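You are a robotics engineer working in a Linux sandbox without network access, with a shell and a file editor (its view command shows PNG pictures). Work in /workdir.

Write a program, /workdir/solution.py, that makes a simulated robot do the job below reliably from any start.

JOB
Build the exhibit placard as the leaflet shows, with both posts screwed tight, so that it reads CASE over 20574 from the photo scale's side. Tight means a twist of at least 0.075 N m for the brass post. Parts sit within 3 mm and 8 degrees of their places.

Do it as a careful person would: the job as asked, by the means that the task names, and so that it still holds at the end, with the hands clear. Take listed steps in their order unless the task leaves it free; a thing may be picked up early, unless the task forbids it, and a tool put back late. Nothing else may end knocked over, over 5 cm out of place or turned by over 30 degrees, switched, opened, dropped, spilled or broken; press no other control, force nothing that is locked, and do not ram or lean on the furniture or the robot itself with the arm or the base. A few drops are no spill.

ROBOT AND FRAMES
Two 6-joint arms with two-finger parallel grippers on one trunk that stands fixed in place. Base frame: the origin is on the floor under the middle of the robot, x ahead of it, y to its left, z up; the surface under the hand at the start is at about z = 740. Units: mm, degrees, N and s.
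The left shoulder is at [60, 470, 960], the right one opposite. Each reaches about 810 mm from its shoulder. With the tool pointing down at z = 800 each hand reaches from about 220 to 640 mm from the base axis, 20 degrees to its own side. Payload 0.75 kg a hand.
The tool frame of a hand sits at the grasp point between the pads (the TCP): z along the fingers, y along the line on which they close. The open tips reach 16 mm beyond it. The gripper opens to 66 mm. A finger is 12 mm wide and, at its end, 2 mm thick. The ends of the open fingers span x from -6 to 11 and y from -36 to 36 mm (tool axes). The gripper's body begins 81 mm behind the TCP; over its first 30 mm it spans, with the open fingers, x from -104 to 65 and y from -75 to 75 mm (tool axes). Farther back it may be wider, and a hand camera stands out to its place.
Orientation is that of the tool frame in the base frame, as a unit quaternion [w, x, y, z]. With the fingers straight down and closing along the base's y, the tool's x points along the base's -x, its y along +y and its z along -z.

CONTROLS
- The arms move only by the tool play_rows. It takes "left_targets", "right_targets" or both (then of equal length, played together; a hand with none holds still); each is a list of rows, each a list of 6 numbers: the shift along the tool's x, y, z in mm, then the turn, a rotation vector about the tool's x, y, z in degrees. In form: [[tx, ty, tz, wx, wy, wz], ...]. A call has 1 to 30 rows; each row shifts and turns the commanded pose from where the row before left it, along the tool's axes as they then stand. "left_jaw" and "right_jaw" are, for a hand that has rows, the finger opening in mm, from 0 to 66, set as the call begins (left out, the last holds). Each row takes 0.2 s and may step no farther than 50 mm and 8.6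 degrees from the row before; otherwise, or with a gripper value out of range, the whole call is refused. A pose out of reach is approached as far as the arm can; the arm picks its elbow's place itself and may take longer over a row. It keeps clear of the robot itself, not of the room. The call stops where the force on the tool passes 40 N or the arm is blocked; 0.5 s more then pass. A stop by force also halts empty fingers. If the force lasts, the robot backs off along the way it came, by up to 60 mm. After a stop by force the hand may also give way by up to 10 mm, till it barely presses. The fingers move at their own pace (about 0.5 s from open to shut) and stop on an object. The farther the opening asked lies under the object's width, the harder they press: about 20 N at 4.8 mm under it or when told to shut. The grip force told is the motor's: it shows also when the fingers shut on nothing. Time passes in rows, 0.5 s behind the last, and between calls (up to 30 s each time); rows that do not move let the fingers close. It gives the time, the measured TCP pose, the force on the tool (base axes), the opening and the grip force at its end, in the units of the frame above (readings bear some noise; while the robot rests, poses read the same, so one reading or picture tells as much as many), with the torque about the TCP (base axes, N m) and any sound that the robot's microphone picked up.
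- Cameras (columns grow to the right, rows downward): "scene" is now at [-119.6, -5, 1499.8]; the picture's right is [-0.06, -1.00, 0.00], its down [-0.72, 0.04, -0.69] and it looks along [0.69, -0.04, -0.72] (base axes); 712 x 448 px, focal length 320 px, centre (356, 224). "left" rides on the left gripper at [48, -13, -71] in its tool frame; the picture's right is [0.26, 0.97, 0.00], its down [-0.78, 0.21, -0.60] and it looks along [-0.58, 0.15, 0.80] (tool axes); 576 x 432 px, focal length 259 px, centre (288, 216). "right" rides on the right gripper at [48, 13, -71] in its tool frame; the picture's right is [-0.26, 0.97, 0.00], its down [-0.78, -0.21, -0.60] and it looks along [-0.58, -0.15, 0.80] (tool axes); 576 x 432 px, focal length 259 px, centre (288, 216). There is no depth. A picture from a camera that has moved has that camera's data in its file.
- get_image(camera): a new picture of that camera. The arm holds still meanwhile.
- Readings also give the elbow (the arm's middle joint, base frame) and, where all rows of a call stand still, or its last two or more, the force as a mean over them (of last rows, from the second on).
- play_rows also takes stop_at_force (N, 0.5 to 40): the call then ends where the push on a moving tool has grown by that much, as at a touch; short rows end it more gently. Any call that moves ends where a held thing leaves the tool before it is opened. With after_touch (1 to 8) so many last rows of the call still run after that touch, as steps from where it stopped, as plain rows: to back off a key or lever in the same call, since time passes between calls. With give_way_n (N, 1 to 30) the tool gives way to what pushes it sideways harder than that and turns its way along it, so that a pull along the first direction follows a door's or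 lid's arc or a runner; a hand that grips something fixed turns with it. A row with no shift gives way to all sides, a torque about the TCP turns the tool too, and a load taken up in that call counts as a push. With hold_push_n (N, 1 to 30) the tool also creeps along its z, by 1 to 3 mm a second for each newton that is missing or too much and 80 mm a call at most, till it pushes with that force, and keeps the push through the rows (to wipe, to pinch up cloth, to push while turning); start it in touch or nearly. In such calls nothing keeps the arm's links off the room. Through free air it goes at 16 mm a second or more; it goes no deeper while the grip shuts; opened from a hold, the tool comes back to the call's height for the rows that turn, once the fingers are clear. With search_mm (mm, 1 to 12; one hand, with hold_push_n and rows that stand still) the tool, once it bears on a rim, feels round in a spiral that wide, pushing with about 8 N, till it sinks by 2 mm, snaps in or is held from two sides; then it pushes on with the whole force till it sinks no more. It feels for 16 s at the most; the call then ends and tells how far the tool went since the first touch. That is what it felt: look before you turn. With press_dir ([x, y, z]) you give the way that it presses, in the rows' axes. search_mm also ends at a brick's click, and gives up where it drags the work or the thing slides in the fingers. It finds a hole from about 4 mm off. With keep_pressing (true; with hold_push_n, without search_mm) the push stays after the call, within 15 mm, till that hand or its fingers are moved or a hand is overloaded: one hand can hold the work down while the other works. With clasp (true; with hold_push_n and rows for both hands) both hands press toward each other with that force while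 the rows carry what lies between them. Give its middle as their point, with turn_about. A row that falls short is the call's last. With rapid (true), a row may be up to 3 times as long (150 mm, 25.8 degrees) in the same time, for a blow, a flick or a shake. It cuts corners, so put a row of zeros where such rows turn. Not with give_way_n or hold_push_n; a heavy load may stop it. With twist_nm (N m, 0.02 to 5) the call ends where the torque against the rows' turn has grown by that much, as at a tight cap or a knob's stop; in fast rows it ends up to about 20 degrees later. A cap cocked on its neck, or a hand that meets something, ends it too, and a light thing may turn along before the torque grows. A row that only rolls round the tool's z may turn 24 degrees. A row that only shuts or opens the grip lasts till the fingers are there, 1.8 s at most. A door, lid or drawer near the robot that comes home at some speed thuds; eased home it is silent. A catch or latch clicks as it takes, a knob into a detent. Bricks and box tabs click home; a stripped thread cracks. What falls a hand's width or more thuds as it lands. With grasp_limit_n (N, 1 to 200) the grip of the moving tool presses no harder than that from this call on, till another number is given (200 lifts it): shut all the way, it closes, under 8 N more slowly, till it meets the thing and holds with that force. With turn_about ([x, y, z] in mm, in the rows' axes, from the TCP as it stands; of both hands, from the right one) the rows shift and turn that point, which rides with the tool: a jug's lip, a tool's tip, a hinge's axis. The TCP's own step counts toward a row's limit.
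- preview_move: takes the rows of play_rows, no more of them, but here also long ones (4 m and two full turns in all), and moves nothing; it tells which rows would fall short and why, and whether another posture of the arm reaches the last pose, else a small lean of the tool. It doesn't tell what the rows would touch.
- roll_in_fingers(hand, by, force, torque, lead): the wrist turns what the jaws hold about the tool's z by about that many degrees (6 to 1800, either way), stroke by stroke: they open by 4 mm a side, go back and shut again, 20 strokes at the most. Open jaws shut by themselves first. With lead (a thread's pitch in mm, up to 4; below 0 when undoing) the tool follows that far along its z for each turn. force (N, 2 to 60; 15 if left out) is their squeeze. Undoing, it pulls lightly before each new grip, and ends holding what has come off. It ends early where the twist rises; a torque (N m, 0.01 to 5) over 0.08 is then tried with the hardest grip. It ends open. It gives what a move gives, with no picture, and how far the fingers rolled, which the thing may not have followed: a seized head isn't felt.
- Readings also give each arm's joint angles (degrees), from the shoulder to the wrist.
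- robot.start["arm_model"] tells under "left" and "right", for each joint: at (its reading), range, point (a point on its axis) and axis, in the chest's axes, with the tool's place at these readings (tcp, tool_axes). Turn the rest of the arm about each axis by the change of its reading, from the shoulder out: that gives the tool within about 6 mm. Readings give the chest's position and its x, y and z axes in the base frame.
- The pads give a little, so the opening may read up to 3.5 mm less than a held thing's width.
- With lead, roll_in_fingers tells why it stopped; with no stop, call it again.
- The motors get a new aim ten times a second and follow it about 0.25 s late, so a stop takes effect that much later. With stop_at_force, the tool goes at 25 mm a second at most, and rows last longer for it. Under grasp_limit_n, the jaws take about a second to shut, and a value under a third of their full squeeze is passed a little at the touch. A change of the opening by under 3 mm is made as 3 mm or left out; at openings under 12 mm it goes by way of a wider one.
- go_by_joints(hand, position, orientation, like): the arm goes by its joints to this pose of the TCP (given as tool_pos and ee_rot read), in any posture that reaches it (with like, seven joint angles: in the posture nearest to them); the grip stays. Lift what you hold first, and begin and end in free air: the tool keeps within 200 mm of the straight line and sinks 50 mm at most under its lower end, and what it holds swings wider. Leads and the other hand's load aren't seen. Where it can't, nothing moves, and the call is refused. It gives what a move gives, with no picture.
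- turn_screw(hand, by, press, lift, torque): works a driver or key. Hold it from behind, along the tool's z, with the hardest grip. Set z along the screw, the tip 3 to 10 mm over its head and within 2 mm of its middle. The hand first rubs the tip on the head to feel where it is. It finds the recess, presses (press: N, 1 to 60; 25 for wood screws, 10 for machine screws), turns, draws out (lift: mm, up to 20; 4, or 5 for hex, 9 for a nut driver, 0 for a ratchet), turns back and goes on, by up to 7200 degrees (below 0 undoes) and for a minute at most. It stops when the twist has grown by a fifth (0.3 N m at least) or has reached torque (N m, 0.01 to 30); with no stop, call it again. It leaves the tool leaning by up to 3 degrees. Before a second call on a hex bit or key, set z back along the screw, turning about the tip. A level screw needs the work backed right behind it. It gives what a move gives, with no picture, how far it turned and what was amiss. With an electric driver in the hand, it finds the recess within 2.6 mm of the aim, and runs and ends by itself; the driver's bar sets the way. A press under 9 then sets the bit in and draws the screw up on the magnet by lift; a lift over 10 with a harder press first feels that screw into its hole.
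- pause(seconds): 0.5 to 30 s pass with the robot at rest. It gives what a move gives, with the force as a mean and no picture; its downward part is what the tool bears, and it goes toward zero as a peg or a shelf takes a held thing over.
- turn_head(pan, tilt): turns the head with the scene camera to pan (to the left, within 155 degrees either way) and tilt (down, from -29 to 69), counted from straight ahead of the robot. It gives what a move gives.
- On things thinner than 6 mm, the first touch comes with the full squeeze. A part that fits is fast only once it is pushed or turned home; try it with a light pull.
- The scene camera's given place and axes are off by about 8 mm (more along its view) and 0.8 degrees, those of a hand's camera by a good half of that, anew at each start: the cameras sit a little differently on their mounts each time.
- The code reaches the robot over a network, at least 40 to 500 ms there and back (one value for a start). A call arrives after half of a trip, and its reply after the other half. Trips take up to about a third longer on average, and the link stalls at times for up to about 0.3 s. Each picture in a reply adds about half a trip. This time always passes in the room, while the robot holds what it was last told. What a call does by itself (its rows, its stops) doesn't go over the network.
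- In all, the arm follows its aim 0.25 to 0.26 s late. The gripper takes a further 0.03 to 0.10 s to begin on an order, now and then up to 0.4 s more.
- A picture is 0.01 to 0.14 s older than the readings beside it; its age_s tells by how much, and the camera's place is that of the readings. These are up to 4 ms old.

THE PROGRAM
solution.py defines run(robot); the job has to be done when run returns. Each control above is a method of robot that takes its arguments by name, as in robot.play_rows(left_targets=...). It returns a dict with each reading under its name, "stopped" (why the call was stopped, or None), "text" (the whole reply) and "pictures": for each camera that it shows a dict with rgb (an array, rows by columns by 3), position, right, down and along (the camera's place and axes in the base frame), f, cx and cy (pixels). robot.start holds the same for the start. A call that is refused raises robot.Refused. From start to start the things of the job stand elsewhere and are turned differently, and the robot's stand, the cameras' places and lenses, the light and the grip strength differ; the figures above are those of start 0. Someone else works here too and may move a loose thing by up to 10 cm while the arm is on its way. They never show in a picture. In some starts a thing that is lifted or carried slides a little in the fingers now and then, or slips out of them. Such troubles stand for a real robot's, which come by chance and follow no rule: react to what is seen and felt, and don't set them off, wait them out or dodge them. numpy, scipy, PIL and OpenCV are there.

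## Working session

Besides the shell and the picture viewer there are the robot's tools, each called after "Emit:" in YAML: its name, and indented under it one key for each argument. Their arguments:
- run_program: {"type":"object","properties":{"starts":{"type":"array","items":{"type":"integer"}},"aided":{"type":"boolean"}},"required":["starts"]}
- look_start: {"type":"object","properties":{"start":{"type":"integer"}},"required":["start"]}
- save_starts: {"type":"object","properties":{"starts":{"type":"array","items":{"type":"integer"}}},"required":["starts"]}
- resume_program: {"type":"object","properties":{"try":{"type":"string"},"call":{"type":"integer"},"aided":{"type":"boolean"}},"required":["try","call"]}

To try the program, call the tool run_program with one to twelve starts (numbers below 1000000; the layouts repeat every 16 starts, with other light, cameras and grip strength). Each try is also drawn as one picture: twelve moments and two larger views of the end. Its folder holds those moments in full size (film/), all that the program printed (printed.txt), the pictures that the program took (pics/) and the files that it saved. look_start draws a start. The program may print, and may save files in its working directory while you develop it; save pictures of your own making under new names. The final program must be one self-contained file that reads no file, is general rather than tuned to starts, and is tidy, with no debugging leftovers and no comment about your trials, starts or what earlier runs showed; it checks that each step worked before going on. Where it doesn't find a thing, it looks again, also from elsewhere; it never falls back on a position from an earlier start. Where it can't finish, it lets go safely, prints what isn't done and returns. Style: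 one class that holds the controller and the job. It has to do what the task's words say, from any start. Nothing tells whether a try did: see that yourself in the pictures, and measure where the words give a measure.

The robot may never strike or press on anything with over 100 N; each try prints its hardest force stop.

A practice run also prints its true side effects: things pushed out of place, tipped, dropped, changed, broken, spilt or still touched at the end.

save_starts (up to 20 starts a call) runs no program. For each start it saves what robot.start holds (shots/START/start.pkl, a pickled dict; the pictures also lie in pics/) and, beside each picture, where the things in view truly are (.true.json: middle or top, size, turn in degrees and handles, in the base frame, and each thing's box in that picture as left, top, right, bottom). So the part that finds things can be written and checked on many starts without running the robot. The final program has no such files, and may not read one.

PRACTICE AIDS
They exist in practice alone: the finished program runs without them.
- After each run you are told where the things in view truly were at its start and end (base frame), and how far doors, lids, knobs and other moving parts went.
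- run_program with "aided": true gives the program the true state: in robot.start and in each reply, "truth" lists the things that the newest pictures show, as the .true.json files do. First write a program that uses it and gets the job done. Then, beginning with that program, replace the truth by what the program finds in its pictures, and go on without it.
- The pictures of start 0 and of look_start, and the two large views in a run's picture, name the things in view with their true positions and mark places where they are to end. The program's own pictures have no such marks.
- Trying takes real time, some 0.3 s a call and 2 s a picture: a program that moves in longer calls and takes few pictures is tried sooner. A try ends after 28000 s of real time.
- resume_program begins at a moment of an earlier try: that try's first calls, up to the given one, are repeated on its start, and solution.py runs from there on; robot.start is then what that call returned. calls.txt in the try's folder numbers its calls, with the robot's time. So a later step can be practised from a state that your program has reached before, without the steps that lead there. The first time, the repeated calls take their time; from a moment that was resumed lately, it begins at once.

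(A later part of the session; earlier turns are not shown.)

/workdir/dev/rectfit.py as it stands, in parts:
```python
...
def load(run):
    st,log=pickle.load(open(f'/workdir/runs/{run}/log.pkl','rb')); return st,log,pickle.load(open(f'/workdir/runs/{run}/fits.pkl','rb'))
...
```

```bash
cd /workdir && cat src/e_motion.py src/f_travel.py src/g_plan.py
```

```text
    # ------------------------------------------------------------ moving

    def joints_for(self, arm, T):
        """The joint readings at which the tool truly stands at T."""
        return inverse(inv(arm.stand.value) @ T @ inv(arm.play.value)) - arm.zero.value

    def tool_at(self, arm, q):
        return arm.stand.value @ forward(q + arm.zero.value) @ arm.play.value

    def command(self, arm, targets, jaw=None, **options):
        """Plays commanded poses as rows. True if the arm went through with them."""
        rows, last = [], arm.command
        for target in targets:
            step = untwist(inv(last) @ target)
            count = int(max(norm(step[:3]) / 48, norm(step[3:]) / 8.3)) + 1
            for following in between(last, target, np.arange(1, count + 1) / count):
                rows.append(untwist(inv(last) @ following).tolist())
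                last = following
        if jaw is not None:
            options[arm.hand + "_jaw"] = float(jaw)
        for chunk in np.array_split(rows, (len(rows) + 29) // 30):
            reply = self.call("play_rows", **{arm.hand + "_targets": chunk.tolist()}, **options)
            if reply["stopped"] or "out of reach" in reply["text"]:
                arm.command, arm.way, arm.synced = self.read_tool(arm.hand), np.zeros(6), False
                return False
        arm.command = last
        return True

    def sync(self, arm):
        """Makes the robot's command known, by a short move up. The tool must be in free air."""
        if arm.synced:
            return
        T = self.within_reach(arm, shift(z=10) @ self.read_tool(arm.hand))
        x, y, z, w = Rotation.from_matrix(T[:3, :3]).as_quat()
        try:
            self.call("go_by_joints", hand=arm.hand, position=T[:3, 3].tolist(), orientation=[w, x, y, z],
                      like=self.reading[arm.hand + "_joint angles"])
        except self.robot.Refused:
            return
        arm.synced, arm.trim = not self.reading["stopped"], arm.trim * arm.synced
        arm.command = T if arm.synced else self.read_tool(arm.hand)

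    def follow(self, arm, path, jaw=None, rest=1, free=True, **options):
        """Leads the joints through the readings in `path`, making up for their sag and friction."""
        targets, last = [], arm.q
        for q in path:
            moves = abs(q - last) > [.03, .08, .1, .15, .15, .15]
            arm.way, last = np.where(moves, np.sign(q - last), arm.way), np.where(moves, q, last)
            sag, friction = joint_give(q)
            targets.append(arm.shoulder @ forward(last + arm.way * friction - sag - arm.trim))
        done = self.command(arm, targets + targets[-1:] * rest, jaw, **options)
        if done and free:
            arm.trim = np.clip(arm.trim + (arm.q - last) * [.9, .9, .9, .6, .6, .8], -TRIM_LIMIT, TRIM_LIMIT)
        return done

    def line(self, arm, T, step=12., **options):
        """Moves the tool straight to T."""
        now = self.where(arm)
        change = untwist(inv(now) @ T)
        count = int(max(norm(change[:3]) / step, norm(change[3:]) * 4 / step)) + 1
        return self.follow(arm, self.joints_for(arm, between(now, T, np.arange(1, count + 1) / count)), **options)

    def settle(self, arm, T, point=PAD, within=.5, tries=4):
        """Corrects the tool till a point of it lies where T would have it. Gives what is left."""
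        for remaining in range(tries, -1, -1):
            error = inv(T) @ self.where(arm)
            miss = T[:3, :3] @ (apply(error, point) - point)
            left = max(norm(miss * [1, 1, .4]), norm(untwist(error)[3:]) * 1.2)
            if left < within or not remaining:
                return left
            self.line(arm, T)

    def set_jaw(self, arm, gap, rows=3, **options):
        self.command(arm, [arm.command] * rows, gap, **options)

    # ------------------------------------------------------------ free ways

    def obstacles(self, arms, but=()):
        """The room, the given arms and all parts but some, as boxes."""
        return joined(self.furniture + self.blocks + [self.part_solids(but)] + [self.arm_solid(arm) for arm in arms])

    def room(self, arm, q, gap, solid=None, enough=40.):
        """The arm's clearance for each of the joint readings q: from the solid, or loaded from all."""
        own = [finger_boxes(gap), palm_boxes(arm.hand)]
        if solid is None:
            solid = self.obstacles([self.other(arm)], [arm.held])
            own += [moved(arm.held.link.value, arm.held.shape.solid)] if arm.held else []
        frames, halves = joined(own)
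        links = link_frames(q + arm.zero.value)
        frames = np.concatenate([(links[-1] @ arm.play.value)[:, None] @ frames, links[2][:, None] @ FOREARM_BOX[0]], 1)
        return clearance(arm.stand.value @ frames, np.vstack([halves, FOREARM_BOX[1]]), solid, enough)

    def other(self, arm):
        return self.arms[OTHER[arm.hand]]

    def within_reach(self, arm, T, limit=594.):
        """The pose T, drawn toward the shoulder if the arm would be stretched there."""
        wrist = T[:3, 3] - WRIST * T[:3, 2] - arm.stand.value[:3, 3]
        excess = norm(wrist[:2]) - np.sqrt(max(limit ** 2 - wrist[2] ** 2, 0))
        return shift(*-unit(wrist[:2]) * max(excess, 0)) @ T

    @staticmethod
    def eased(corners, pace=1.):
        """Joint readings, one for each row, that start and stop gently at each corner."""
        path = []
        for a, b in zip(corners, corners[1:]):
            step = untwist(inv(forward(a)) @ forward(b))
            size = max(norm(step[:3]) / 26, norm(step[3:]) / 5, abs(b - a).max() / 5.5) / pace
            if size > .02:
                count = int(size) + 2
                path.append(a + np.outer(1 - np.cos(np.arange(1, count + 1) * np.pi / count), b - a) / 2)
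        return np.vstack(path) if path else corners[-1][None]

    def travel(self, arm, T, jaw=None, pace=1.):
        """Takes the tool to T on a way that keeps clear of everything known."""
        self.sync(arm)
        gap = max(arm.gap, jaw or 0)
        ends = arm.q, self.joints_for(arm, T)
        near = self.room(arm, np.array(ends), gap)

        def raised(q, height, back=0.):
            tool = shift(z=height) @ self.tool_at(arm, q)
            inward = unit(arm.stand.value[:2, 3] - tool[:2, 3])
            q = self.joints_for(arm, self.within_reach(arm, shift(*inward * back) @ tool))
            return np.clip(q, *JOINT_RANGE)

        lifts = ((0, 0), (45, 0), (90, 0), (150, 0), (210, 0), (90, 90), (180, 120), (270, 120))
        options = sorted(itertools.product(lifts, repeat=2), key=lambda pair: np.sum(pair))
        best = None
        for first, last in options:
            corners = [ends[0], raised(ends[0], *first) if first[0] else ends[0],
                       raised(ends[1], *last) if last[0] else ends[1], ends[1]]
            path = self.eased(corners, .8)
            places = self.tool_at(arm, np.vstack([ends[0], path]))[:, :3, 3]
            gone = np.cumsum(norm(np.diff(places, axis=0)))
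            wanted = np.minimum(np.minimum(near[0] + .15 * gone, near[1] + .15 * (gone[-1] - gone)) - 2, 26)
            spare = (self.room(arm, path, gap, enough=28.) - wanted).min()
            if best is None or spare > best[0]:
                best = spare, corners
            if spare >= 0:
                break
        if best[0] < -18:
            raise Setback("no free way for the %s arm" % arm.hand)
        if not self.follow(arm, self.eased(best[1], pace), jaw, rest=2):
            raise Setback("the %s arm was stopped on its way" % arm.hand)

    def park(self, arm):
        """Draws an arm back to its own side, out of the other's way and the scene camera's view."""
        rest = shift(300, 520 * SIDE[arm.hand], 1030) @ DOWN
        if norm(self.where(arm)[:3, 3] - rest[:3, 3]) > 60:
            self.travel(arm, rest, OPEN)

    # ------------------------------------------------------------ looking

    def viewpoint(self, arm, point, parts, distance, elevation=(35, 85), azimuth=(-180, 180), count=900):
        """A tool pose from which that arm's camera sees most of the parts round a point, and its merit."""
        draw = self.rng.uniform
        aim = turn(X, -draw(8, 24, count)) @ turn(Y, draw(-12, 12, count))
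        cameras = (shift(*point) @ turn(Z, draw(*azimuth, count)) @ turn(Y, 90 - draw(*elevation, count))
                   @ shift(z=draw(*distance, count)) @ DOWN @ turn(Z, draw(-180, 180, count)) @ aim)
        tools = cameras @ inv(arm.mount.value)
        q = self.joints_for(arm, tools)
        effort = abs(q - arm.q) @ [.012, .012, .012, .006, .008, .005] + np.maximum(tilt(tools @ DOWN) - 45, 0) / 30
        fit = np.flatnonzero(joint_room(q) > 4)
        fit = fit[np.argsort(effort[fit])[:120]]
        fit = fit[self.room(arm, q[fit], OPEN, enough=26.) > 24][:36]
        lens = Record(f=arm.view.f, centre=arm.view.centre, free=arm.view.inside, arm=arm)
        lens.free = cv2.erode((finger_mask(lens, arm.mount.value, OPEN) & lens.free).astype(np.uint8),
                              np.ones((21, 21), np.uint8)) > 0
        merit = -effort[fit]
        for part in parts:
            T = self.where(part)
            few = part.shape.edges[self.rng.permutation(len(part.shape.edges))[:160]]
            covered = self.screened(lens, part, cameras[fit, :3, 3], apply(T, few[:, :3]))
            for i, camera in enumerate(cameras[fit]):
                points, _, normals, shown = project(lens, inv(camera) @ T, few)
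                shown &= ~covered[i]
                slopes = edge_slopes(lens, inv(camera) @ T, points[shown], normals[shown]) * [1, 1, 1, .7, .7, .7]
                merit[i] += np.linalg.slogdet(np.eye(6) + slopes.T @ slopes / 8)[1] / 2 + 2 * shown.mean()
        return (tools[fit[merit.argmax()]], merit.max()) if len(fit) else (None, -np.inf)

    def look(self, arms, point, parts, distance, **angles):
        """Takes a picture of the parts with the best placed of the given empty hands."""
        choices = [(*self.viewpoint(arm, point, parts, distance, **angles), arm) for arm in arms]
        T, _, arm = max(choices, key=lambda choice: choice[1])
        if T is None:
            return None
        self.travel(arm, T, OPEN)
        return self.picture(arm)

    # ------------------------------------------------------------ choosing grips

    def pose_costs(self, arm, tools, gap, solid):
        """How awkward each tool pose is; infinite where it is out of reach or has no room."""
        q = self.joints_for(arm, tools)
        stretch = np.maximum(JOINT_RANGE[0, 2] + 24 - q[..., 2], 0) / 24
        costs = 2 * np.maximum(1 - joint_room(q) / 12, 0) ** 2 + stretch ** 2 + (tilt(tools @ DOWN) / 45) ** 2
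        fit = (joint_room(q) > 0) & (tilt(tools @ DOWN) < 66)
        free = self.room(arm, q[fit], gap, solid, enough=10.)
        costs[fit] += np.where(free > 1, 2 * (1 - free / 10) ** 2, np.inf)
        return np.where(fit, costs, np.inf)

    def slack(self, part):
        """Poses at which a part may be gripped, as the jaws will square it up, with costs and extra openings."""
        T = self.where(part)
        if part.kind == "post":
            spins = np.arange(0, 360, 15)
            return T @ turn(Z, spins), 0 * spins, 0 * spins
        if part.kind in TILES:
            angles = np.array([0, -13, 13, -26, 26])
            turned = shift(*T[:3, 3]) @ turn(Z, angles) @ pose(T[:3, :3])
            return turned, (angles / 16) ** 2, abs(angles) * .6
        angles, pad = np.array([0, -6, 6, -12, 12]), apply(part.shape.grips[0].poses[0], PAD)[2]
        return T @ shift(z=pad) @ turn(X, angles) @ shift(z=-pad), (angles / 7) ** 2, abs(angles) * .3

    def holds(self, part, families, seat, at_start, at_seat):
        """Every arm's every grip on a part, with the best way to take it and the best turn of it in its seat."""
        starts, start_costs, extra = self.slack(part)
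        goals = self.where(seat.parent) @ seat.T @ part.shape.spins
        takers = [arm for arm in self.arms.values() if arm is not part.parent]
        found = []
        for arm, family in itertools.product(takers, families):
            take = np.array([self.pose_costs(arm, start @ family.poses, min(family.width + SPREAD + more, OPEN), at_start)
                             for start, more in zip(starts, extra)]) + start_costs[:, None] + family.costs
            give = np.maximum(*[self.pose_costs(arm, shift(z=up) @ goals[:, None] @ family.poses,
                                                family.width + RELEASE, at_seat) for up in (0, seat.depth + HOVER)])
            give += family.costs + (1 - goals[:, None, :3, 0] @ self.where(part)[:3, 0]) / 20
            for i, grip in enumerate(family.poses):
                first = take[:, i].argmin()
                found.append(Record(arm=arm, grip=grip, width=family.width, take=take[first, i], give=give[:, i].min(),
                                    opening=min(family.width + SPREAD + extra[first], OPEN), station=None,
                                    approach=inv(self.where(part)) @ starts[first] @ grip,
                                    spin=part.shape.spins[give[:, i].argmin()]))
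        return found

    def stations(self, part):
        """Poses in which a part could stand on a free piece of the table for a moment."""
        draw, count = self.rng.uniform, 3000
        poses = shift(draw(235, 600, count), draw(-420, 520, count), TABLE) @ turn(Z, draw(-180, 180, count))
        frames, halves = part.shape.solid
        free = clearance(poses[:, None] @ frames, halves, joined(self.blocks + [self.part_solids(but=[part])]))
        foot = apply(poses, np.outer(np.linspace(-1, 1, 9), halves[0, 0] * X))
        return poses[(free > 22) & self.bare(foot).all(1)][:400]

    def plan(self, part, seat, later=None):
        """The hold for a part's next move: to its seat, or else to a station on the way there.

        With `later`, the obstacles as they will be at the part's turn, it is always to a station.
        """
        now = self.obstacles([], [part])
        at_start = self.obstacles([arm for arm in self.arms.values() if arm is part.parent], [part])
        holds = self.holds(part, part.shape.grips, seat, at_start, later or now)
        best = min(holds, key=lambda hold: hold.take + hold.give)
        least = np.inf if later else best.take + best.give
        if part.kind == "post":
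            return best if np.isfinite(least) else self.plan_passing(part, seat, now)
        stations = self.stations(part) if least > RELAY + min(hold.give for hold in holds) else []
        if len(stations):
            firsts, seconds = (sorted(holds, key=key)[:12] for key in (lambda hold: hold.take, lambda hold: hold.give))
            onward = np.min([hold.give + self.pose_costs(hold.arm, stations @ hold.grip, hold.width + SPREAD, later or now)
                             for hold in seconds], 0)
            for hold in firsts:
                costs = RELAY + hold.take + onward + self.pose_costs(hold.arm, stations @ hold.grip,
                                                                     hold.width + RELEASE, now)
                if costs.min() < least:
                    best, least = Record(**{**vars(hold), "station": stations[costs.argmin()]}), costs.min()
        if not np.isfinite(least):
            raise Setback("no grip on the %s can be reached" % part.kind)
        return best

    def plan_passing(self, post, seat, around):
        """A hold on a post's top, and the place in the air where the other hand can take it over."""
        hold = min(self.holds(post, [PASSING_GRIPS], seat, around, around), key=lambda hold: hold.take)
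        if not np.isfinite(hold.take) or post.parent in self.arms.values():
            raise Setback("no grip on the post can be reached")
        hold.station = shift(330, 0, TABLE + 130) @ turn(Z, -70 * SIDE[hold.arm.hand])
        return hold
```

```bash
cd /workdir && cat src/h_handle.py src/j_steps.py; cat dev/devlib.py dev/e10.py dev/build.py dev/offplan.py dev/lay.py dev/show.py
```

```text
    # ------------------------------------------------------------ handling

    def sight(self, arm, part):
        """Measures a part that the hand is about to take."""
        if self.track(self.picture(arm), part, .5, NUDGED) is False:
            raise Setback("the %s is not where it was" % part.kind)

    def in_hand(self, arm, sigmas):
        """The covariance of a held part for errors given in the tool's axes, about the pads."""
        carry = adjoint(inv(arm.held.link.value) @ shift(*PAD))
        return carry @ np.diag(np.square(sigmas)) @ carry.T

    def check_hold(self, arm, *others):
        """Measures how a part sits in the fingers, and with the same picture the other parts."""
        part = arm.held
        if arm.gap < 6:
            raise Setback("the %s has slipped out" % part.kind)
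        view = self.picture(arm)
        for other in others:
            if self.track(view, other, stray=NUDGED) is False:
                raise Setback("the %s is not where it was" % other.kind)
        self.loosen(part.link, self.in_hand(arm, [.25, .05, .25, .05, .3, .05]))
        self.track(view, part, .5, self.in_hand(arm, [6, .3, 7, .4, 8, .4]))

    def pick(self, part, hold):
        arm, giver = hold.arm, part.parent if hasattr(part.parent, "hand") else None
        if not giver:
            self.park(self.other(arm))
        self.travel(arm, self.where(part) @ hold.approach @ shift(z=-65), hold.opening)
        self.sight(arm, part)
        self.line(arm, self.where(part) @ hold.approach @ shift(z=-24))
        self.sight(arm, part)
        self.line(arm, self.where(part) @ hold.approach, step=8)
        self.settle(arm, self.where(part) @ hold.approach, within=1.2, tries=2)
        error = untwist(shift(*-PAD) @ inv(self.where(arm)) @ self.where(part) @ hold.approach @ shift(*PAD))
        squared = norm(untwist(inv(hold.grip) @ hold.approach)[3:]) * (part.kind != "post")
        self.set_jaw(arm, 0, 5)
        if abs(arm.gap - hold.width + 1) > 4:
            raise Setback("the grip on the %s failed" % part.kind)
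        arm.held, arm.width, part.shape = part, hold.width, SHAPES[part.kind]
        self.attach(part, arm, shift(*PAD) @ twist(error * [1, 0, 1, 0, 1, 0]) @ shift(*-PAD) @ inv(hold.grip), [0] * 6)
        self.loosen(part.link, self.in_hand(arm, np.array([1, .4, .8, .6, 1, .4]) + squared * np.array([.1, 0, .05, .3, .1, .05])))
        if giver:
            self.let_go(giver)
        else:
            lift = shift(z=45 if part.kind == "post" else 28) @ self.where(arm)
            self.line(arm, self.within_reach(arm, lift, 600), step=6)
        self.check_hold(arm)

    def let_go(self, arm, parent=None):
        """Opens the jaws a little and draws them back. What they held is left with `parent`."""
        part, arm.held = arm.held, None
        if part.parent is arm:
            self.attach(part, parent, inv(self.where(parent)) @ self.where(part), [1, 1, 1, 1.5, 1.5, 1.5])
        arm.way = np.zeros(6)
        self.follow(arm, [arm.q], free=False)
        self.set_jaw(arm, arm.width + RELEASE, 4)
        self.line(arm, self.within_reach(arm, self.where(arm) @ shift(z=-50), 600), step=8)

    def over(self, arm, seat, height, aim=(0, 0)):
        """The tool pose that has the held part at a height over its seat."""
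        return self.where(seat.parent) @ shift(*aim, height) @ seat.T @ inv(arm.held.link.value)

    def offset(self, part, seat):
        """How far a part is from its seat, in the axes of what carries that."""
        error = inv(self.where(seat.parent)) @ self.where(part)
        return untwist(pose(error[:3, :3] @ seat.T[:3, :3].T, error[:3, 3] - seat.T[:3, 3]))

    def height(self, part, seat):
        """How far the higher end of a part is above its seat."""
        offset = self.offset(part, seat)
        return offset[2] + abs(offset[4]) * RAD * part.shape.solid[1][0, 0] * .9

    def lower(self, arm, seat, aim, level, step=4.):
        """Lowers the held part step by step till it is borne, or down to a height over its seat."""
        wanted = height = self.offset(arm.held, seat)[2]
        while height - wanted < (4 if arm.force[2] > 5 else 8) and wanted > level:
            wanted -= step
            if not self.line(arm, self.over(arm, seat, wanted, aim), step=3, free=False):
                break
            height = self.offset(arm.held, seat)[2]

    def rests_at(self, part, seat, height):
        """Takes in that a part rests at that height over its seat."""
        _, slopes = self.relative(self.locate(seat.parent), self.locate(part))
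        weight = np.diag([0, 0, 1 / .2 ** 2, 0, 0, 0])
        self.learn(slopes, weight, weight[2] * (height - self.offset(part, seat)[2]), np.zeros((6, 6)))

    def peck(self, arm, seat, aim):
        """Brings the held part down on its seat from just above. Gives the height at which it is borne."""
        self.line(arm, self.over(arm, seat, seat.depth + 10, aim))
        self.check_hold(arm, seat.parent)
        self.settle(arm, self.over(arm, seat, seat.depth + 3.5, aim), arm.held.link.value[:3, 3], within=.6)
        for level in [*np.arange(seat.depth - 10, 8, -24), -12]:
            self.lower(arm, seat, aim, level)
            self.check_hold(arm, seat.parent)
            if self.height(arm.held, seat) > level + 5:
                break
        return self.height(arm.held, seat)

    def set_down(self, arm, T):
        """Stands the held part on the table."""
        seat = Record(parent=None, T=T)
        self.travel(arm, self.over(arm, seat, 20))
        self.check_hold(arm)
        self.line(arm, self.over(arm, seat, 6))
        self.line(arm, self.over(arm, seat, -3), step=3, free=False)
        part = arm.held
        self.let_go(arm)
        now = self.where(part)
        self.attach(part, None, shift(*now[:2, 3], TABLE) @ turn(Z, heading(now)), [2, 2, .2, .1, .1, 3])

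    def fetch(self, part, seat):
        """Gets a part into a hand that can bring it to its seat, and turns the seat to suit."""
        for _ in range(4):
            hold = self.plan(part, seat)
            self.pick(part, hold)
            if hold.station is None:
                seat.T = seat.T @ hold.spin
                return hold.arm
            if part.kind == "post":
                self.travel(hold.arm, hold.station @ inv(part.link.value))
                self.check_hold(hold.arm)
            else:
                self.set_down(hold.arm, hold.station)
        raise Setback("the %s can't be brought within reach" % part.kind)

    def bare(self, points):
        return (points[..., 0] > 245) & (points[..., 0] < 610)


    # ------------------------------------------------------------ the steps

    @staticmethod
    def seat(parent, T, depth):
        """A place on a part; what goes there comes straight down into it by `depth`."""
        return Record(parent=parent, T=T, depth=depth)

    def bring(self, arm, seat):
        """Carries the held part to its seat. A bar hides that from the hand, so it halts short for a look."""
        part = arm.held
        if part.kind in BARS:
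            self.travel(arm, self.over(arm, seat, seat.depth + HOVER + 8, (0, -60)))
            self.check_hold(arm, seat.parent)
        self.travel(arm, self.over(arm, seat, seat.depth + HOVER))
        self.check_hold(arm, seat.parent)

    def insert(self, arm, seat):
        """Puts the held part into its seat, trying afresh whenever it lands on the rim."""
        part, aim = arm.held, np.zeros(2)
        self.bring(arm, seat)
        part.strayed = True
        for attempt in range(14):
            if part.kind == "post" and part.strayed:
                # One picture ranges a post poorly; standing it beside its hole gives its true height.
                part.strayed = False
                self.peck(arm, seat, (0, -8))
                self.rests_at(part, seat, seat.depth)
            scatter = self.rng.normal(size=2) * min(attempt // 3, 3) * .4
            if self.peck(arm, seat, aim + scatter) < min(seat.depth / 2, 3.5):
                return
            aim = np.clip(aim - .5 * (self.offset(part, seat)[:2] - scatter), -2, 2)
        self.line(arm, self.over(arm, seat, seat.depth + HOVER))
        raise Setback("the %s doesn't go into its place" % part.kind)

    def put(self, part, seat):
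        """Fetches a part and leaves it in its seat."""
        seat = Record(**vars(seat))
        arm = self.fetch(part, seat)
        self.insert(arm, seat)
        self.let_go(arm, seat.parent)
        self.track(self.picture(arm), part, .5)

    def plan_stroke(self, post, seat):
        """The arm, and its tool poses from the seat, for the longest stroke round a post with the least lean."""
        angles, around = np.arange(0, 720, 8), self.obstacles([], [post])
        for lean in (0, 4, 7, 10, 13, 16):
            options = []
            for arm, sign in itertools.product(self.arms.values(), (1, -1)):
                tools = shift(z=82) @ turn(Z, -angles) @ turn(Y, sign * lean) @ DOWN
                q = self.joints_for(arm, self.where(seat.parent) @ seat.T @ tools)
                good = (joint_room(q) > 0) & (self.room(arm, q, 30, around, 10.) > 4)
                good[1:] &= abs(np.diff(q[:, 5])) < 90
                options += [(arm, tools[run[1:]]) for run in np.split(np.arange(len(angles)), np.flatnonzero(~good))]
            arm, tools = max(options, key=lambda option: len(option[1]))
            if len(tools) > 9:
                return arm, tools
        raise Setback("the post's top is out of reach")

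    def wind(self, arm, seat, tools, width, **options):
        """One stroke of the fingers round a post. Gives the angle turned and the twist read, or None at a stop."""
        self.loosen(seat.parent.link, [.4, .4, 0, 0, 0, .15])
        self.track(self.picture(arm), seat.parent, stray=NUDGED)
        tools, zero = self.where(seat.parent) @ seat.T @ tools, arm.zero.value
        self.line(arm, tools[0], step=8)
        self.settle(arm, tools[0], np.zeros(3), within=.9, tries=3)
        self.set_jaw(arm, 0, 4)
        if abs(arm.gap - width) > 2.5:
            raise Setback("the fingers missed the post")
        path = inverse(forward(arm.q + zero) @ inv(tools[0]) @ tools[1:]) - zero
        done = self.follow(arm, path, rest=0, free=False, **options)
        torque = self.reading[arm.hand + "_ft_torque"][2] if done else None
        reached = norm(untwist(inv(tools) @ self.where(arm))[:, 3:]).argmin()
        self.set_jaw(arm, 30, 3)
        self.follow(arm, self.joints_for(arm, tools[reached::-1]), free=False)
        return reached * norm(untwist(inv(tools[0]) @ tools[1])[3:]), torque

    def screw(self, post, seat):
        """Runs an entered post down by its shaft, then tightens it by its collar, where the grip gives more twist."""
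        arm, tools = self.plan_stroke(post, seat)
        self.park(self.other(arm))
        self.travel(arm, self.within_reach(arm, self.where(seat.parent) @ seat.T @ shift(z=72) @ tools[0]), 40)
        self.track(self.picture(arm), seat.parent, stray=NUDGED)
        self.line(arm, self.where(seat.parent) @ seat.T @ tools[0])
        total, running, torque = 0, [], 0
        while torque is not None or total < 1000:
            turned, torque = self.wind(arm, seat, tools, 11, twist_nm=.05)
            total += max(turned, 50)
            running += [] if torque is None else [torque]
            if total > 2200:
                raise Setback("the post's thread doesn't take")
        tools = turn(Z, -np.arange(0, 41, 4)) @ shift(z=-30) @ tools[0] @ shift(-3)
        twists = []
        while len(twists) < 3 or len(twists) < 7 and sorted(twists)[-2] < TIGHT:
            twists.append((self.wind(arm, seat, tools, 15.3)[1] or 0) - np.median(running or [0]))
        self.line(arm, self.within_reach(arm, shift(z=100) @ self.where(arm)))
        self.attach(post, seat.parent, seat.T @ shift(z=-THREAD), [.2, .2, 1, .3, .3, .1])
        return max(twists)

    @staticmethod
    def tilted(seat):
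        """The hand must lean away from the title, so the scale goes in by its front edge and tips back."""
        return Record(**{**vars(seat), "T": seat.T @ shift(0, -10.5, 3) @ turn(X, SCALE_ROLL) @ shift(0, 12, 0)})

    def lay_scale(self, scale, seat):
        tilted = self.tilted(seat)
        arm = self.fetch(scale, tilted)
        self.bring(arm, tilted)
        self.peck(arm, tilted, (0, .5))
        self.let_go(arm, seat.parent)
        self.attach(scale, seat.parent, seat.T, [1.5, 1.5, 1.5, 6, 1, .6])
        self.track(self.picture(arm), scale, .5)

    def early_moves(self, tasks):
        """Yields holds that bring forward the parts which the growing placard would put out of reach."""
        for index, task in enumerate(tasks):
            before = [other for other in tasks[:index] if other.step < task.step]
            if task.part.kind == "post" or not before:
                continue
            built = [moved(self.where(other.seat.parent) @ other.seat.T, SHAPES[other.part.kind].solid) for other in before]
            later = joined([self.obstacles([], [other.part for other in before + [task]])] + built)
            seat = self.tilted(task.seat) if task.part.kind == "scale" else task.seat
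            cost = min(hold.take for hold in self.holds(task.part, task.part.shape.grips, seat, later, later))
            try:
                hold = self.plan(task.part, seat, later) if cost > 6 else None
            except Setback:
                continue
            if hold and hold.take < cost - 1:
                yield task.part, hold

    def list_tasks(self, base, posts, numbers, rail, letters, title, scale):
        """The leaflet's steps, with each part's seat on the base."""
        rail_foot, title_foot = PLATE + SHOULDER - 2 * THREAD, PLATE + POST - 2 * THREAD - SOCKET
        steps = [[(post, side * HOLE, ROW, PLATE - THREAD, THREAD) for post, side in zip(posts, (-1, 1))],
                 [(tile, PITCH * (i - 2), ROW, PLATE - SLOT, SLOT) for i, tile in enumerate(numbers)],
                 [(rail, 0, ROW, rail_foot, POST - SHOULDER)],
                 [(tile, PITCH * (i - 1.5), ROW, rail_foot + 18 - SLOT, SLOT) for i, tile in enumerate(letters)],
                 [(title, 0, ROW, title_foot, SOCKET)], [(scale, 0, FRAME, PLATE, 4)]]
        return [Record(step=step, part=part, seat=self.seat(base, shift(x, y, z), depth))
                for step, rows in enumerate(steps) for part, x, y, z, depth in rows]
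# ======== development only
import pickle,traceback,time
np.set_printoptions(precision=2,suppress=True,linewidth=160)
KIND={'placard base':'base','letter rail':'rail','title bar':'title','photo scale':'scale','brass post':'post','number tile':'number','letter tile':'letter'}
class Logged:
    def __init__(s,robot): s.robot=robot; s.start=robot.start; s.Refused=robot.Refused; s.log=[]; s.notes=[]; s.n=0
    def __getattr__(s,name):
        f=getattr(s.robot,name)
        def g(**a):
            try: r=f(**a)
            except s.Refused as e: s.log.append((name,a,{'refused':str(e)})); s.notes.append((len(s.log),'REFUSED %s %s'%(name,e))); raise
            s.log.append((name,a,r))
            if 'text' in r and name!='get_image':
                extra=[l for l in r['text'].split('\n') if l.strip() and not any(l.startswith(k) for k in ('stops so far','clock','left_','right_','chest','head','truth','left joints','right joints'))]
                if extra: s.notes.append((len(s.log),'   <%s> '%name+' | '.join(extra)[:400]))
            return r
        return g
class Dev(PlacardBuilder):
    def __init__(s,robot):
        super().__init__(Logged(robot)); s.fits=[]; s.these=[]; s.lastfit=None; s.t0=time.process_time()
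    def say(s,*a): s.robot.notes.append((len(s.robot.log),' '.join(str(np.round(x,2)) if isinstance(x,(float,np.ndarray,np.floating)) else str(x) for x in a)))
    def picture(s,arm=None):
        v=super().picture(arm); v.n=len(s.robot.log); return v
    def match(s,view,T,edges,cover):
        f=super().match(view,T,edges,cover); s.lastfit=f; s.these.append(f)
        if f: s.fits.append(dict(n=view.n,uv=f.uv,agrees=f.agrees,share=f.share,T=T@twist(f.change),kind=getattr(s,'tracking',None),f=view.f,centre=view.centre))
        return f
    def track(s,view,part,*a,**k):
        s.tracking=part.kind; s.these=[]; was=part.strayed; part.strayed=False
        r=super().track(view,part,*a,**k); s.tracking=None
        if r is not None: s.say('   track',view.arm.hand[0] if view.arm else 's',part.kind,part.number,r,'STRAYED' if part.strayed else '',*[('%.2f n%d s%.0f %s'%(f.share,f.count,f.surprise,np.round(f.change,1)) if f else '-') for f in s.these])
        if len(s.these)>1 and s.these[1] and not part.strayed and r: s.fits.pop()
        elif len(s.these)>1 and s.these[0] and s.these[1]: s.fits.pop(-2)
        part.strayed|=was
        return r
    def dump(s):
        s.say('cpu',time.process_time()-s.t0,'clock',s.reading['clock'])
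        pickle.dump((s.robot.start,s.robot.log),open('log.pkl','wb')); pickle.dump(s.fits,open('fits.pkl','wb'))
        open('notes.txt','w').write(''.join('%d %s\n'%n for n in s.robot.notes))
    def from_truth(s,truth,sig=(1,1,.2,.1,.1,1)):
        for t in truth:
            k=KIND.get(t['name'])
            if k: s.new_part(k,shift(t['centre'][0],t['centre'][1],t['foot_top_z'][0])@turn(Z,t['yaw']),(2,2,.5,2,2,.1) if k=='post' else sig)
    def of(s,kind): return [p for p in s.parts if p.kind==kind]
    def jump(s,arm,T,jaw=None):
        q=s.joints_for(arm,T); n=int(abs(q-arm.q).max()/5)+3
        return s.follow(arm,arm.q+(q-arm.q)*((1-np.cos(np.arange(1,n+1)*np.pi/n))/2)[:,None],jaw=jaw,rest=2)
    def cal(s):
        for arm in s.arms.values():
            s.sync(arm); s.jump(arm,shift(330,480*SIDE[arm.hand],1020)@DOWN)
        for arm in s.arms.values():
            s.jump(arm,shift(480,430*SIDE[arm.hand],1130)@turn(Y,-75)@DOWN)
            for g in (66,46,26):
                s.set_jaw(arm,g); s.say('fingers',s.find_fingers(arm),s.lastfit and s.lastfit.share)
            s.jump(arm,shift(330,480*SIDE[arm.hand],1020)@DOWN,jaw=66)
def guarded(robot,f):
    b=Dev(robot)
    try: f(b)
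    except Exception: b.say(traceback.format_exc()); print(traceback.format_exc()[-120:])
    finally: b.dump()
def status(b,arm,tag):
    r=b.reading; h=arm.hand
    b.say(tag,'t',r['clock'],'F',r[h+'_force'],'T',r[h+'_ft_torque'],'gap',arm.gap,r[h+'_grasp_force'])
def truth(b,name,near):
    T=[t for t in b.robot.log[-1][2].get('truth',[]) if t['name']==name]
    if T: t=min(T,key=lambda t:norm(np.array(t['centre'])-near)); b.say('   truth',{k:v for k,v in t.items() if k not in('box','name','size')})
def blocks(b,T):
    for t in T:
        if t['name'] in('tile block','post block'):
            x,y,z=t['size']; b.blocks.append(moved(shift(*t['centre'][:2],TABLE)@turn(Z,t['yaw']),boxes((-x/2,x/2,-y/2,y/2,0,z))))
def tr(b,part):
    T=[t for t in b.robot.log[-1][2].get('truth',[]) if KIND.get(t['name'])==part.kind]
    if T:
        W=b.where(part); c=apply(W,part.shape.solid[0][0,:3,3]); t=min(T,key=lambda t:norm(np.array(t['centre'])-c)); b.say('   truth',t['centre'],'yaw',t['yaw'],'tilt',t['tilt'],t['foot_top_z'],'est',c,'%.0f %.0f'%(heading(W),tilt(W)))
def _peck(s,arm,seat,aim):
    h=PlacardBuilder.peck(s,arm,seat,aim); tr(s,arm.held); s.say('PECK',arm.held.kind,'aim',np.array(aim,float),'hover',s.hov[:3],'felt',s.felt[:3],'seen',s.offset(arm.held,seat),'F',arm.force); return h
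def _lower(s,arm,seat,*a,**k):
    s.hov=s.offset(arm.held,seat); h=PlacardBuilder.lower(s,arm,seat,*a,**k); s.felt=s.offset(arm.held,seat); return h
Dev.peck=_peck; Dev.lower=_lower
def _wind(s,arm,seat,tools,width,torque):
    n=len(s.robot.log); r=PlacardBuilder.wind(s,arm,seat,tools,width,torque); h=arm.hand
    calls=[c for c in s.robot.log[n:] if c[0]=='play_rows']; i=[k for k,c in enumerate(calls) if 'twist_nm' in c[1]]
    s.picture(arm); T=s.robot.log[-1][2].get('truth',[]); P=apply(s.where(seat.parent)@seat.T,66*Z)
    y=[(t['yaw'],t['foot_top_z'][0]) for t in T if t['name']=='brass post' and norm(t['centre']-P)<20]; B=[(t['centre'][:2],t['yaw']) for t in T if t['name']=='placard base']
    s.say('WIND n',len(tools),'nm',torque,'%.0f %s'%r,'tz',[c[2][h+'_ft_torque'][2] for c in calls[i[0]-1:i[-1]+1]],'Fz',calls[i[0]-1][2][h+'_force'][2],'grip',calls[i[0]][2][h+'_grasp_force'],calls[i[0]-1][2][h+'_finger_gap'],calls[i[-1]][2][h+'_finger_gap'],y,B)
    return r
Dev.wind=_wind
def _peck(s,arm,seat,aim):
    s.hov=None; h=PlacardBuilder.peck(s,arm,seat,aim); tr(s,arm.held); s.say('PECK',arm.held.kind,'%.1f'%h,'aim',np.array(aim,float),'hover',s.hov[:3],'seen',s.offset(arm.held,seat),'F',arm.force); return h
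def _lower(s,arm,seat,*a,**k):
    if s.hov is None: s.hov=s.offset(arm.held,seat)
    PlacardBuilder.lower(s,arm,seat,*a,**k)
Dev.peck=_peck; Dev.lower=_lower
def begin(b):
    b.from_truth(b.robot.start['truth']); blocks(b,[t for t in b.robot.start['truth'] if t['name']!='post block']); b.cal()
    base=b.of('base')[0]; P=b.of('post')
    for p in P: p.shape=STORED_POST
    A,B=[b.where(p)[:3,3] for p in P]; b.blocks.append(moved(shift(*(A+B)[:2]/2,TABLE)@turn(Z,np.degrees(np.arctan2(*(A-B)[1::-1]))),boxes((-50,50,-22,22,0,36))))
    for arm in b.arms.values():
        b.park(b.other(arm))
        for k,(d,x) in enumerate((((260,320),0),((180,240),-90*SIDE[arm.hand]))):
            b.track(b.look([arm],apply(b.where(base),[x,0,20]),[base],d),base)
    v=b.look([b.arms['right']],(A+B)/2+70*Z,P,(150,200),elevation=(30,55))
    for p in P: b.track(v,p,.5)
    return base,P
def exp(b):
    base,P=begin(b)
    S=lambda p,x,y,z,d:b.seat(p,shift(x,y,z),d)
    def put(part,seat): b.put(part,seat); tr(b,part); b.say('PUT',part.kind,b.offset(part,seat))
    for post,s in zip(sorted(P,key=lambda p:-b.where(p)[1,3]),(-1,1)):
        seat=S(base,s*HOLE,ROW,PLATE-THREAD,THREAD); put(post,seat); b.screw(post,seat)
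    put(b.of('rail')[0],S(base,0,ROW,PLATE+SHOULDER-2*THREAD,POST-SHOULDER))
    put(b.of('title')[0],S(base,0,ROW,PLATE+POST-2*THREAD-SOCKET,SOCKET))
    scale=b.of('scale')[0]; seat=S(base,0,FRAME,PLATE,4); b.lay_scale(scale,seat); tr(b,scale); b.say('PUT scale',b.offset(scale,seat)); tr(b,base)
def run(robot): guarded(robot,exp)
import sys,glob
files=sorted(glob.glob('/workdir/src/*.py'))
src=''.join(open(f).read() for f in files)
if len(sys.argv)>1:
    src+='\n'+open('/workdir/dev/devlib.py').read()+'\n'
    for f in sys.argv[1:]: src+=open(f).read()
open('/workdir/solution.py','w').write(src)
open('/workdir/dev/sol.py','w').write(src)
# plans every step of every layout without the robot
import sys,pickle,time; sys.path.insert(0,'/workdir/dev')
from sol import *
from lay import things
class Fake:
    Refused=Exception
    def __init__(s,st): s.start=st
for n in map(int,sys.argv[1:]) if len(sys.argv)>1 else range(16):
    b=Dev(Fake(pickle.load(open(f'/workdir/shots/{n}/start.pkl','rb')))); T=things(n); b.from_truth(T); t0=time.process_time()
    blocks(b,T); out=[]; rng=np.random.default_rng(n); sh=lambda l:[l[i] for i in rng.permutation(len(l))]
    tasks=b.list_tasks(b.of('base')[0],sorted(b.of('post'),key=lambda p:-b.where(p)[1,3]),sh(b.of('number')),b.of('rail')[0],sh(b.of('letter')),b.of('title')[0],b.of('scale')[0])
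    for i,task in enumerate(tasks):
        part,seat=task.part,task.seat
        if i in(0,7,8):
            for p,h in b.early_moves(tasks[i:]): out.append('EARLY-%s(%.1f)'%(p.kind,h.take)); b.attach(p,None,h.station,[1]*6)
        txt=part.kind[0]+':'
        for k in range(4):
            try: h=b.plan(part,b.tilted(seat) if part.kind=='scale' else seat)
            except Setback as e: txt+='FAIL'; break
            lean=np.degrees(np.arccos(-h.grip[2,2]))*(1 if h.grip[2,0]>0 else -1)
            txt+='%s%+.0f/%.0f'%(h.arm.hand[0].upper(),lean,norm(untwist(inv(h.grip)@h.approach)[3:])*(part.kind!='post'))
            if h.station is None: txt+='(%.1f,%.1f)'%(h.take,h.give); break
            txt+='(%.1f)>'%h.take
            if part.kind=='post':
                q=b.joints_for(h.arm,h.station@h.grip); h.arm.q=q; b.attach(part,h.arm,inv(h.grip),[1]*6); h.arm.gap=12
            else: b.attach(part,None,h.station,[1]*6)
        b.attach(part,seat.parent,seat.T@shift(z=-4*(part.kind=='post')),[1]*6)
        if part.kind in BARS or 'FAIL' in txt or h.take+h.give>5: out.append(txt)
        elif '>' in txt: out.append(part.kind[0]+'>')
    print(n,' '.join(out),'cpu %.0f'%(time.process_time()-t0),flush=True)
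import json,numpy as np,glob
def things(s):
    out={}
    for f in sorted(glob.glob(f'/workdir/shots/{s}/pics/*.true.json')):
        for t in json.load(open(f))['things']: out[(t['name'],tuple(t['centre']))]=t
    return list(out.values())
if __name__=='__main__':
  for s in range(16):
    T=things(s); g=lambda n:[t for t in T if t['name']==n]
    B=g('placard base')[0]; a=np.radians(B['yaw']); ex=np.array([np.cos(a),np.sin(a)]); ey=np.array([-ex[1],ex[0]]); c=np.array(B['centre'][:2])
    d=lambda p:'%d/%d'%(np.hypot(p[0]-60,p[1]-470),np.hypot(p[0]-60,p[1]+470))
    f=lambda t:'(%d,%d,%d)%s'%(t['centre'][0],t['centre'][1],t['yaw'],d(t['centre']))
    print(s,'base',f(B),'holes',d(c-138*ex+20*ey),d(c+138*ex+20*ey),'posts',[f(t) for t in g('brass post')],'title',[f(t) for t in g('title bar')],'rail',[f(t) for t in g('letter rail')],'ntiles',len(g('number tile'))+len(g('letter tile')),'far',max(min(map(int,d(t['centre']).split('/'))) for t in g('number tile')+g('letter tile')))
  print({t['name'] for s in range(16) for t in things(s)})
# python3 dev/show.py RUN n1,n2,.. | a-b  [cols] [scale]: pictures with their fits
import sys,pickle,numpy as np,cv2
run=sys.argv[1]; st,log=pickle.load(open(f'/workdir/runs/{run}/log.pkl','rb')); fits=pickle.load(open(f'/workdir/runs/{run}/fits.pkl','rb'))
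if '-' in sys.argv[2]: a,b=map(int,sys.argv[2].split('-')); ns=[n for n in range(a,min(b,len(log))+1) if log[n-1][0]=='get_image']
else: ns=list(map(int,sys.argv[2].split(',')))
cols=int(sys.argv[3]) if len(sys.argv)>3 else 3; k=float(sys.argv[4]) if len(sys.argv)>4 else 1; ims=[]
for n in ns:
    name,a,r=log[n-1]; im=cv2.resize(r['pictures'][a['camera']]['rgb'][:,:,::-1],None,fx=k,fy=k,interpolation=cv2.INTER_CUBIC)
    for f in fits:
        if f['n']==n and len(sys.argv)<6:
            for u,i in zip(((f['uv']+.5)*k-.5)[::1 if k>=1 else 2],f['agrees'][::1 if k>=1 else 2]): cv2.circle(im,tuple(np.round(u*8).astype(int).tolist()),4,(0,255,0) if i else (255,0,255),-1,cv2.LINE_AA,3)
    if a['camera']!='scene': im=np.ascontiguousarray(im[::-1,::-1])
    cv2.putText(im,f"{n} {a['camera']}",(4,14),0,.5,(0,255,255)); ims.append(im)
h=max(i.shape[0] for i in ims); w=max(i.shape[1] for i in ims); W=np.zeros((h*((len(ims)+cols-1)//cols),w*min(cols,len(ims)),3),np.uint8)
for i,im in enumerate(ims): W[i//cols*h:,i%cols*w:][:im.shape[0],:im.shape[1]]=im
cv2.imwrite('/workdir/v/a.png',W); print(ns)
```

View /workdir/start0/pics/000_scene.png

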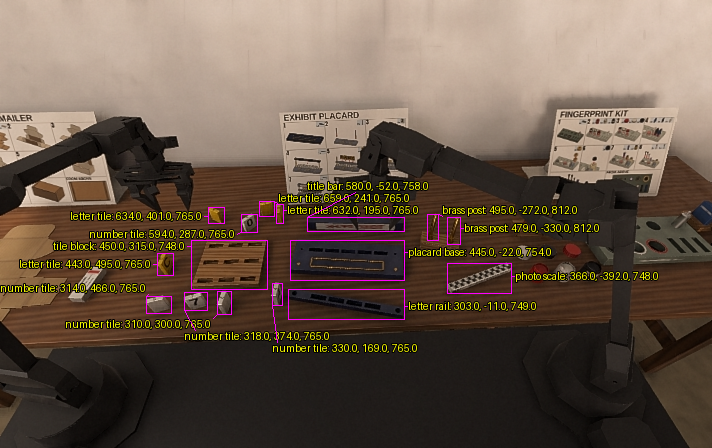

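```bash
cd /workdir && ls shots/0 shots/0/pics && python3 -c "
import json
for t in json.load(open('shots/0/pics/000_scene.true.json'))['things']: print(t)
" | cut -c1-260; cat dev/sheet.py dev/crop.py dev/calls.py dev/sub.py
```

```text
shots/0:
pics
start.pkl

shots/0/pics:
000_left.json
000_left.png
000_left.true.json
000_right.json
000_right.png
000_right.true.json
000_scene.json
000_scene.png
000_scene.true.json
{'name': 'placard base', 'centre': [445.0, -22.0, 754.0], 'size': [320.0, 110.0, 29.0], 'yaw': -96.0, 'tilt': 0, 'foot_top_z': [740.0, 769.0], 'box': [290, 240, 404, 280]}
{'name': 'number tile', 'centre': [310.0, 300.0, 765.0], 'size': [40.0, 12.0, 50.0], 'yaw': 176.0, 'tilt': 0, 'foot_top_z': [740.0, 790.0], 'box': [217, 291, 231, 314]}
{'name': 'number tile', 'centre': [594.0, 287.0, 765.0], 'size': [40.0, 12.0, 50.0], 'yaw': -42.0, 'tilt': 0, 'foot_top_z': [740.0, 790.0], 'box': [241, 214, 257, 232]}
{'name': 'number tile', 'centre': [314.0, 466.0, 765.0], 'size': [40.0, 12.0, 50.0], 'yaw': 105.0, 'tilt': 0, 'foot_top_z': [740.0, 790.0], 'box': [146, 296, 171, 313]}
{'name': 'number tile', 'centre': [318.0, 374.0, 765.0], 'size': [40.0, 12.0, 50.0], 'yaw': -73.0, 'tilt': 0, 'foot_top_z': [740.0, 790.0], 'box': [184, 292, 207, 310]}
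{'name': 'number tile', 'centre': [330.0, 169.0, 765.0], 'size': [40.0, 12.0, 50.0], 'yaw': -6.0, 'tilt': 0, 'foot_top_z': [740.0, 790.0], 'box': [272, 283, 282, 305]}
{'name': 'letter tile', 'centre': [443.0, 495.0, 765.0], 'size': [40.0, 12.0, 50.0], 'yaw': 0.0, 'tilt': 0, 'foot_top_z': [740.0, 790.0], 'box': [157, 253, 173, 275]}
{'name': 'letter tile', 'centre': [634.0, 401.0, 765.0], 'size': [40.0, 12.0, 50.0], 'yaw': 60.0, 'tilt': 0, 'foot_top_z': [740.0, 790.0], 'box': [208, 207, 224, 223]}
{'name': 'letter tile', 'centre': [659.0, 241.0, 765.0], 'size': [40.0, 12.0, 50.0], 'yaw': 106.0, 'tilt': 0, 'foot_top_z': [740.0, 790.0], 'box': [259, 201, 274, 216]}
{'name': 'letter tile', 'centre': [632.0, 195.0, 765.0], 'size': [40.0, 12.0, 50.0], 'yaw': -178.0, 'tilt': 0, 'foot_top_z': [740.0, 790.0], 'box': [276, 204, 283, 223]}
{'name': 'letter rail', 'centre': [303.0, -11.0, 749.0], 'size': [304.0, 24.0, 18.0], 'yaw': -103.0, 'tilt': 0, 'foot_top_z': [740.0, 758.0], 'box': [288, 289, 404, 319]}
{'name': 'title bar', 'centre': [580.0, -52.0, 758.0], 'size': [304.0, 22.0, 36.0], 'yaw': -94.0, 'tilt': 0, 'foot_top_z': [740.0, 776.0], 'box': [307, 217, 404, 231]}
{'name': 'photo scale', 'centre': [366.0, -392.0, 748.0], 'size': [200.0, 24.0, 16.0], 'yaw': 109.0, 'tilt': 0, 'foot_top_z': [740.0, 756.0], 'box': [447, 263, 511, 293]}
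{'name': 'brass post', 'centre': [495.0, -272.0, 812.0], 'size': [16.0, 16.0, 132.0], 'yaw': -105.0, 'tilt': 2, 'foot_top_z': [746.0, 878.0], 'box': [427, 214, 438, 240]}
{'name': 'brass post', 'centre': [479.0, -330.0, 812.0], 'size': [16.0, 16.0, 132.0], 'yaw': -105.0, 'tilt': 2, 'foot_top_z': [746.0, 878.0], 'box': [447, 217, 460, 244]}
{'name': 'tile block', 'centre': [450.0, 315.0, 748.0], 'size': [180.0, 160.0, 16.0], 'yaw': -90.0, 'tilt': 0, 'foot_top_z': [740.0, 756.0], 'box': [191, 240, 267, 289]}
import sys,glob
from PIL import Image, ImageDraw
def sheet(files,out,cols=3,rot=True,scale=1.0):
    ims=[Image.open(f).convert('RGB') for f in files]
    w=int(max(i.width for i in ims)*scale); h=int(max(i.height for i in ims)*scale)
    W=Image.new('RGB',(w*min(cols,len(ims)),h*((len(ims)+cols-1)//cols)))
    for k,(f,i) in enumerate(zip(files,ims)):
        if rot and 'scene' not in f: i=i.rotate(180)
        if scale!=1: i=i.resize((int(i.width*scale),int(i.height*scale)),Image.BICUBIC)
        ImageDraw.Draw(i).text((3,3),f.split('/')[-1][:-4],fill=(0,255,0))
        W.paste(i,((k%cols)*w,(k//cols)*h))
    W.save(out)
if __name__=='__main__':
    d=sys.argv[1]; fs=sorted(glob.glob(d+'/pics/*.png'),key=lambda f:int(f.split('/')[-1].split('_')[0]))
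    a,b=int(sys.argv[2]),int(sys.argv[3])
    sheet(fs[a:b],sys.argv[4] if len(sys.argv)>4 else 'v/a.png',int(sys.argv[5]) if len(sys.argv)>5 else 3,scale=float(sys.argv[6]) if len(sys.argv)>6 else 1)
# python3 dev/crop.py x0,y0,x1,y1 scale cols RUN:n,n RUN:n ...
import sys,pickle,numpy as np,cv2
x0,y0,x1,y1=map(int,sys.argv[1].split(',')); k=float(sys.argv[2]); cols=int(sys.argv[3]); ims=[]
for spec in sys.argv[4:]:
    run,ns=spec.split(':'); st,log=pickle.load(open(f'/workdir/runs/{run}/log.pkl','rb')); fits=pickle.load(open(f'/workdir/runs/{run}/fits.pkl','rb'))
    for n in map(int,ns.split(',')):
        name,a,r=log[n-1]; im=cv2.resize(r['pictures'][a['camera']]['rgb'][y0:y1,x0:x1,::-1],None,fx=k,fy=k,interpolation=cv2.INTER_CUBIC)
        im=((im/255.)**.75*255).astype(np.uint8)
        for f in fits:
            if f['n']==n:
                for u,i in zip((f['uv']-[x0,y0]+.5)*k-.5,f['agrees']): cv2.circle(im,tuple(np.round(u*8).astype(int).tolist()),7,(0,255,0) if i else (255,0,255),-1,cv2.LINE_AA,3)
        if a['camera']!='scene': im=np.ascontiguousarray(im[::-1,::-1])
        cv2.putText(im,f"{run[4:]} {n}",(4,14),0,.5,(0,255,255)); ims.append(im)
h=max(i.shape[0] for i in ims); w=max(i.shape[1] for i in ims); W=np.zeros((h*((len(ims)+cols-1)//cols),w*min(cols,len(ims)),3),np.uint8)
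for i,im in enumerate(ims): W[i//cols*h:,i%cols*w:][:im.shape[0],:im.shape[1]]=im
cv2.imwrite('/workdir/v/a.png',W)
# python3 dev/calls.py RUN a b hand
import sys,pickle,numpy as np
np.set_printoptions(precision=1,suppress=True,linewidth=200)
st,log=pickle.load(open(f'/workdir/runs/{sys.argv[1]}/log.pkl','rb'))
for n in range(int(sys.argv[2]),min(int(sys.argv[3]),len(log))+1):
    name,a,r=log[n-1]
    if name!='play_rows': print(n,name,a if name!='go_by_joints' else '',r.get('refused','')); continue
    h='left' if 'left_targets' in a else 'right'; R=np.array(a[h+'_targets'])
    print(n,h[0],len(R),R.sum(0),a.get(h+'_jaw',''),'pos',np.array(r[h+'_tool_pos']),'q',np.delete(r[h+'_joint angles'],2),'F',np.array(r[h+'_force']),'gap',r[h+'_finger_gap'],r['stopped'] or '')
def sub(p,*pairs):
    p='/workdir/'+p; s=open(p).read()
    for a,b in pairs:
        assert a in s,(p,a); s=s.replace(a,b)
    open(p,'w').write(s)
def cut(p,a,b,new):
    p='/workdir/'+p; s=open(p).read(); i=s.index(a); j=s.index(b,i) if b else len(s); open(p,'w').write(s[:i]+new+s[j:])
```

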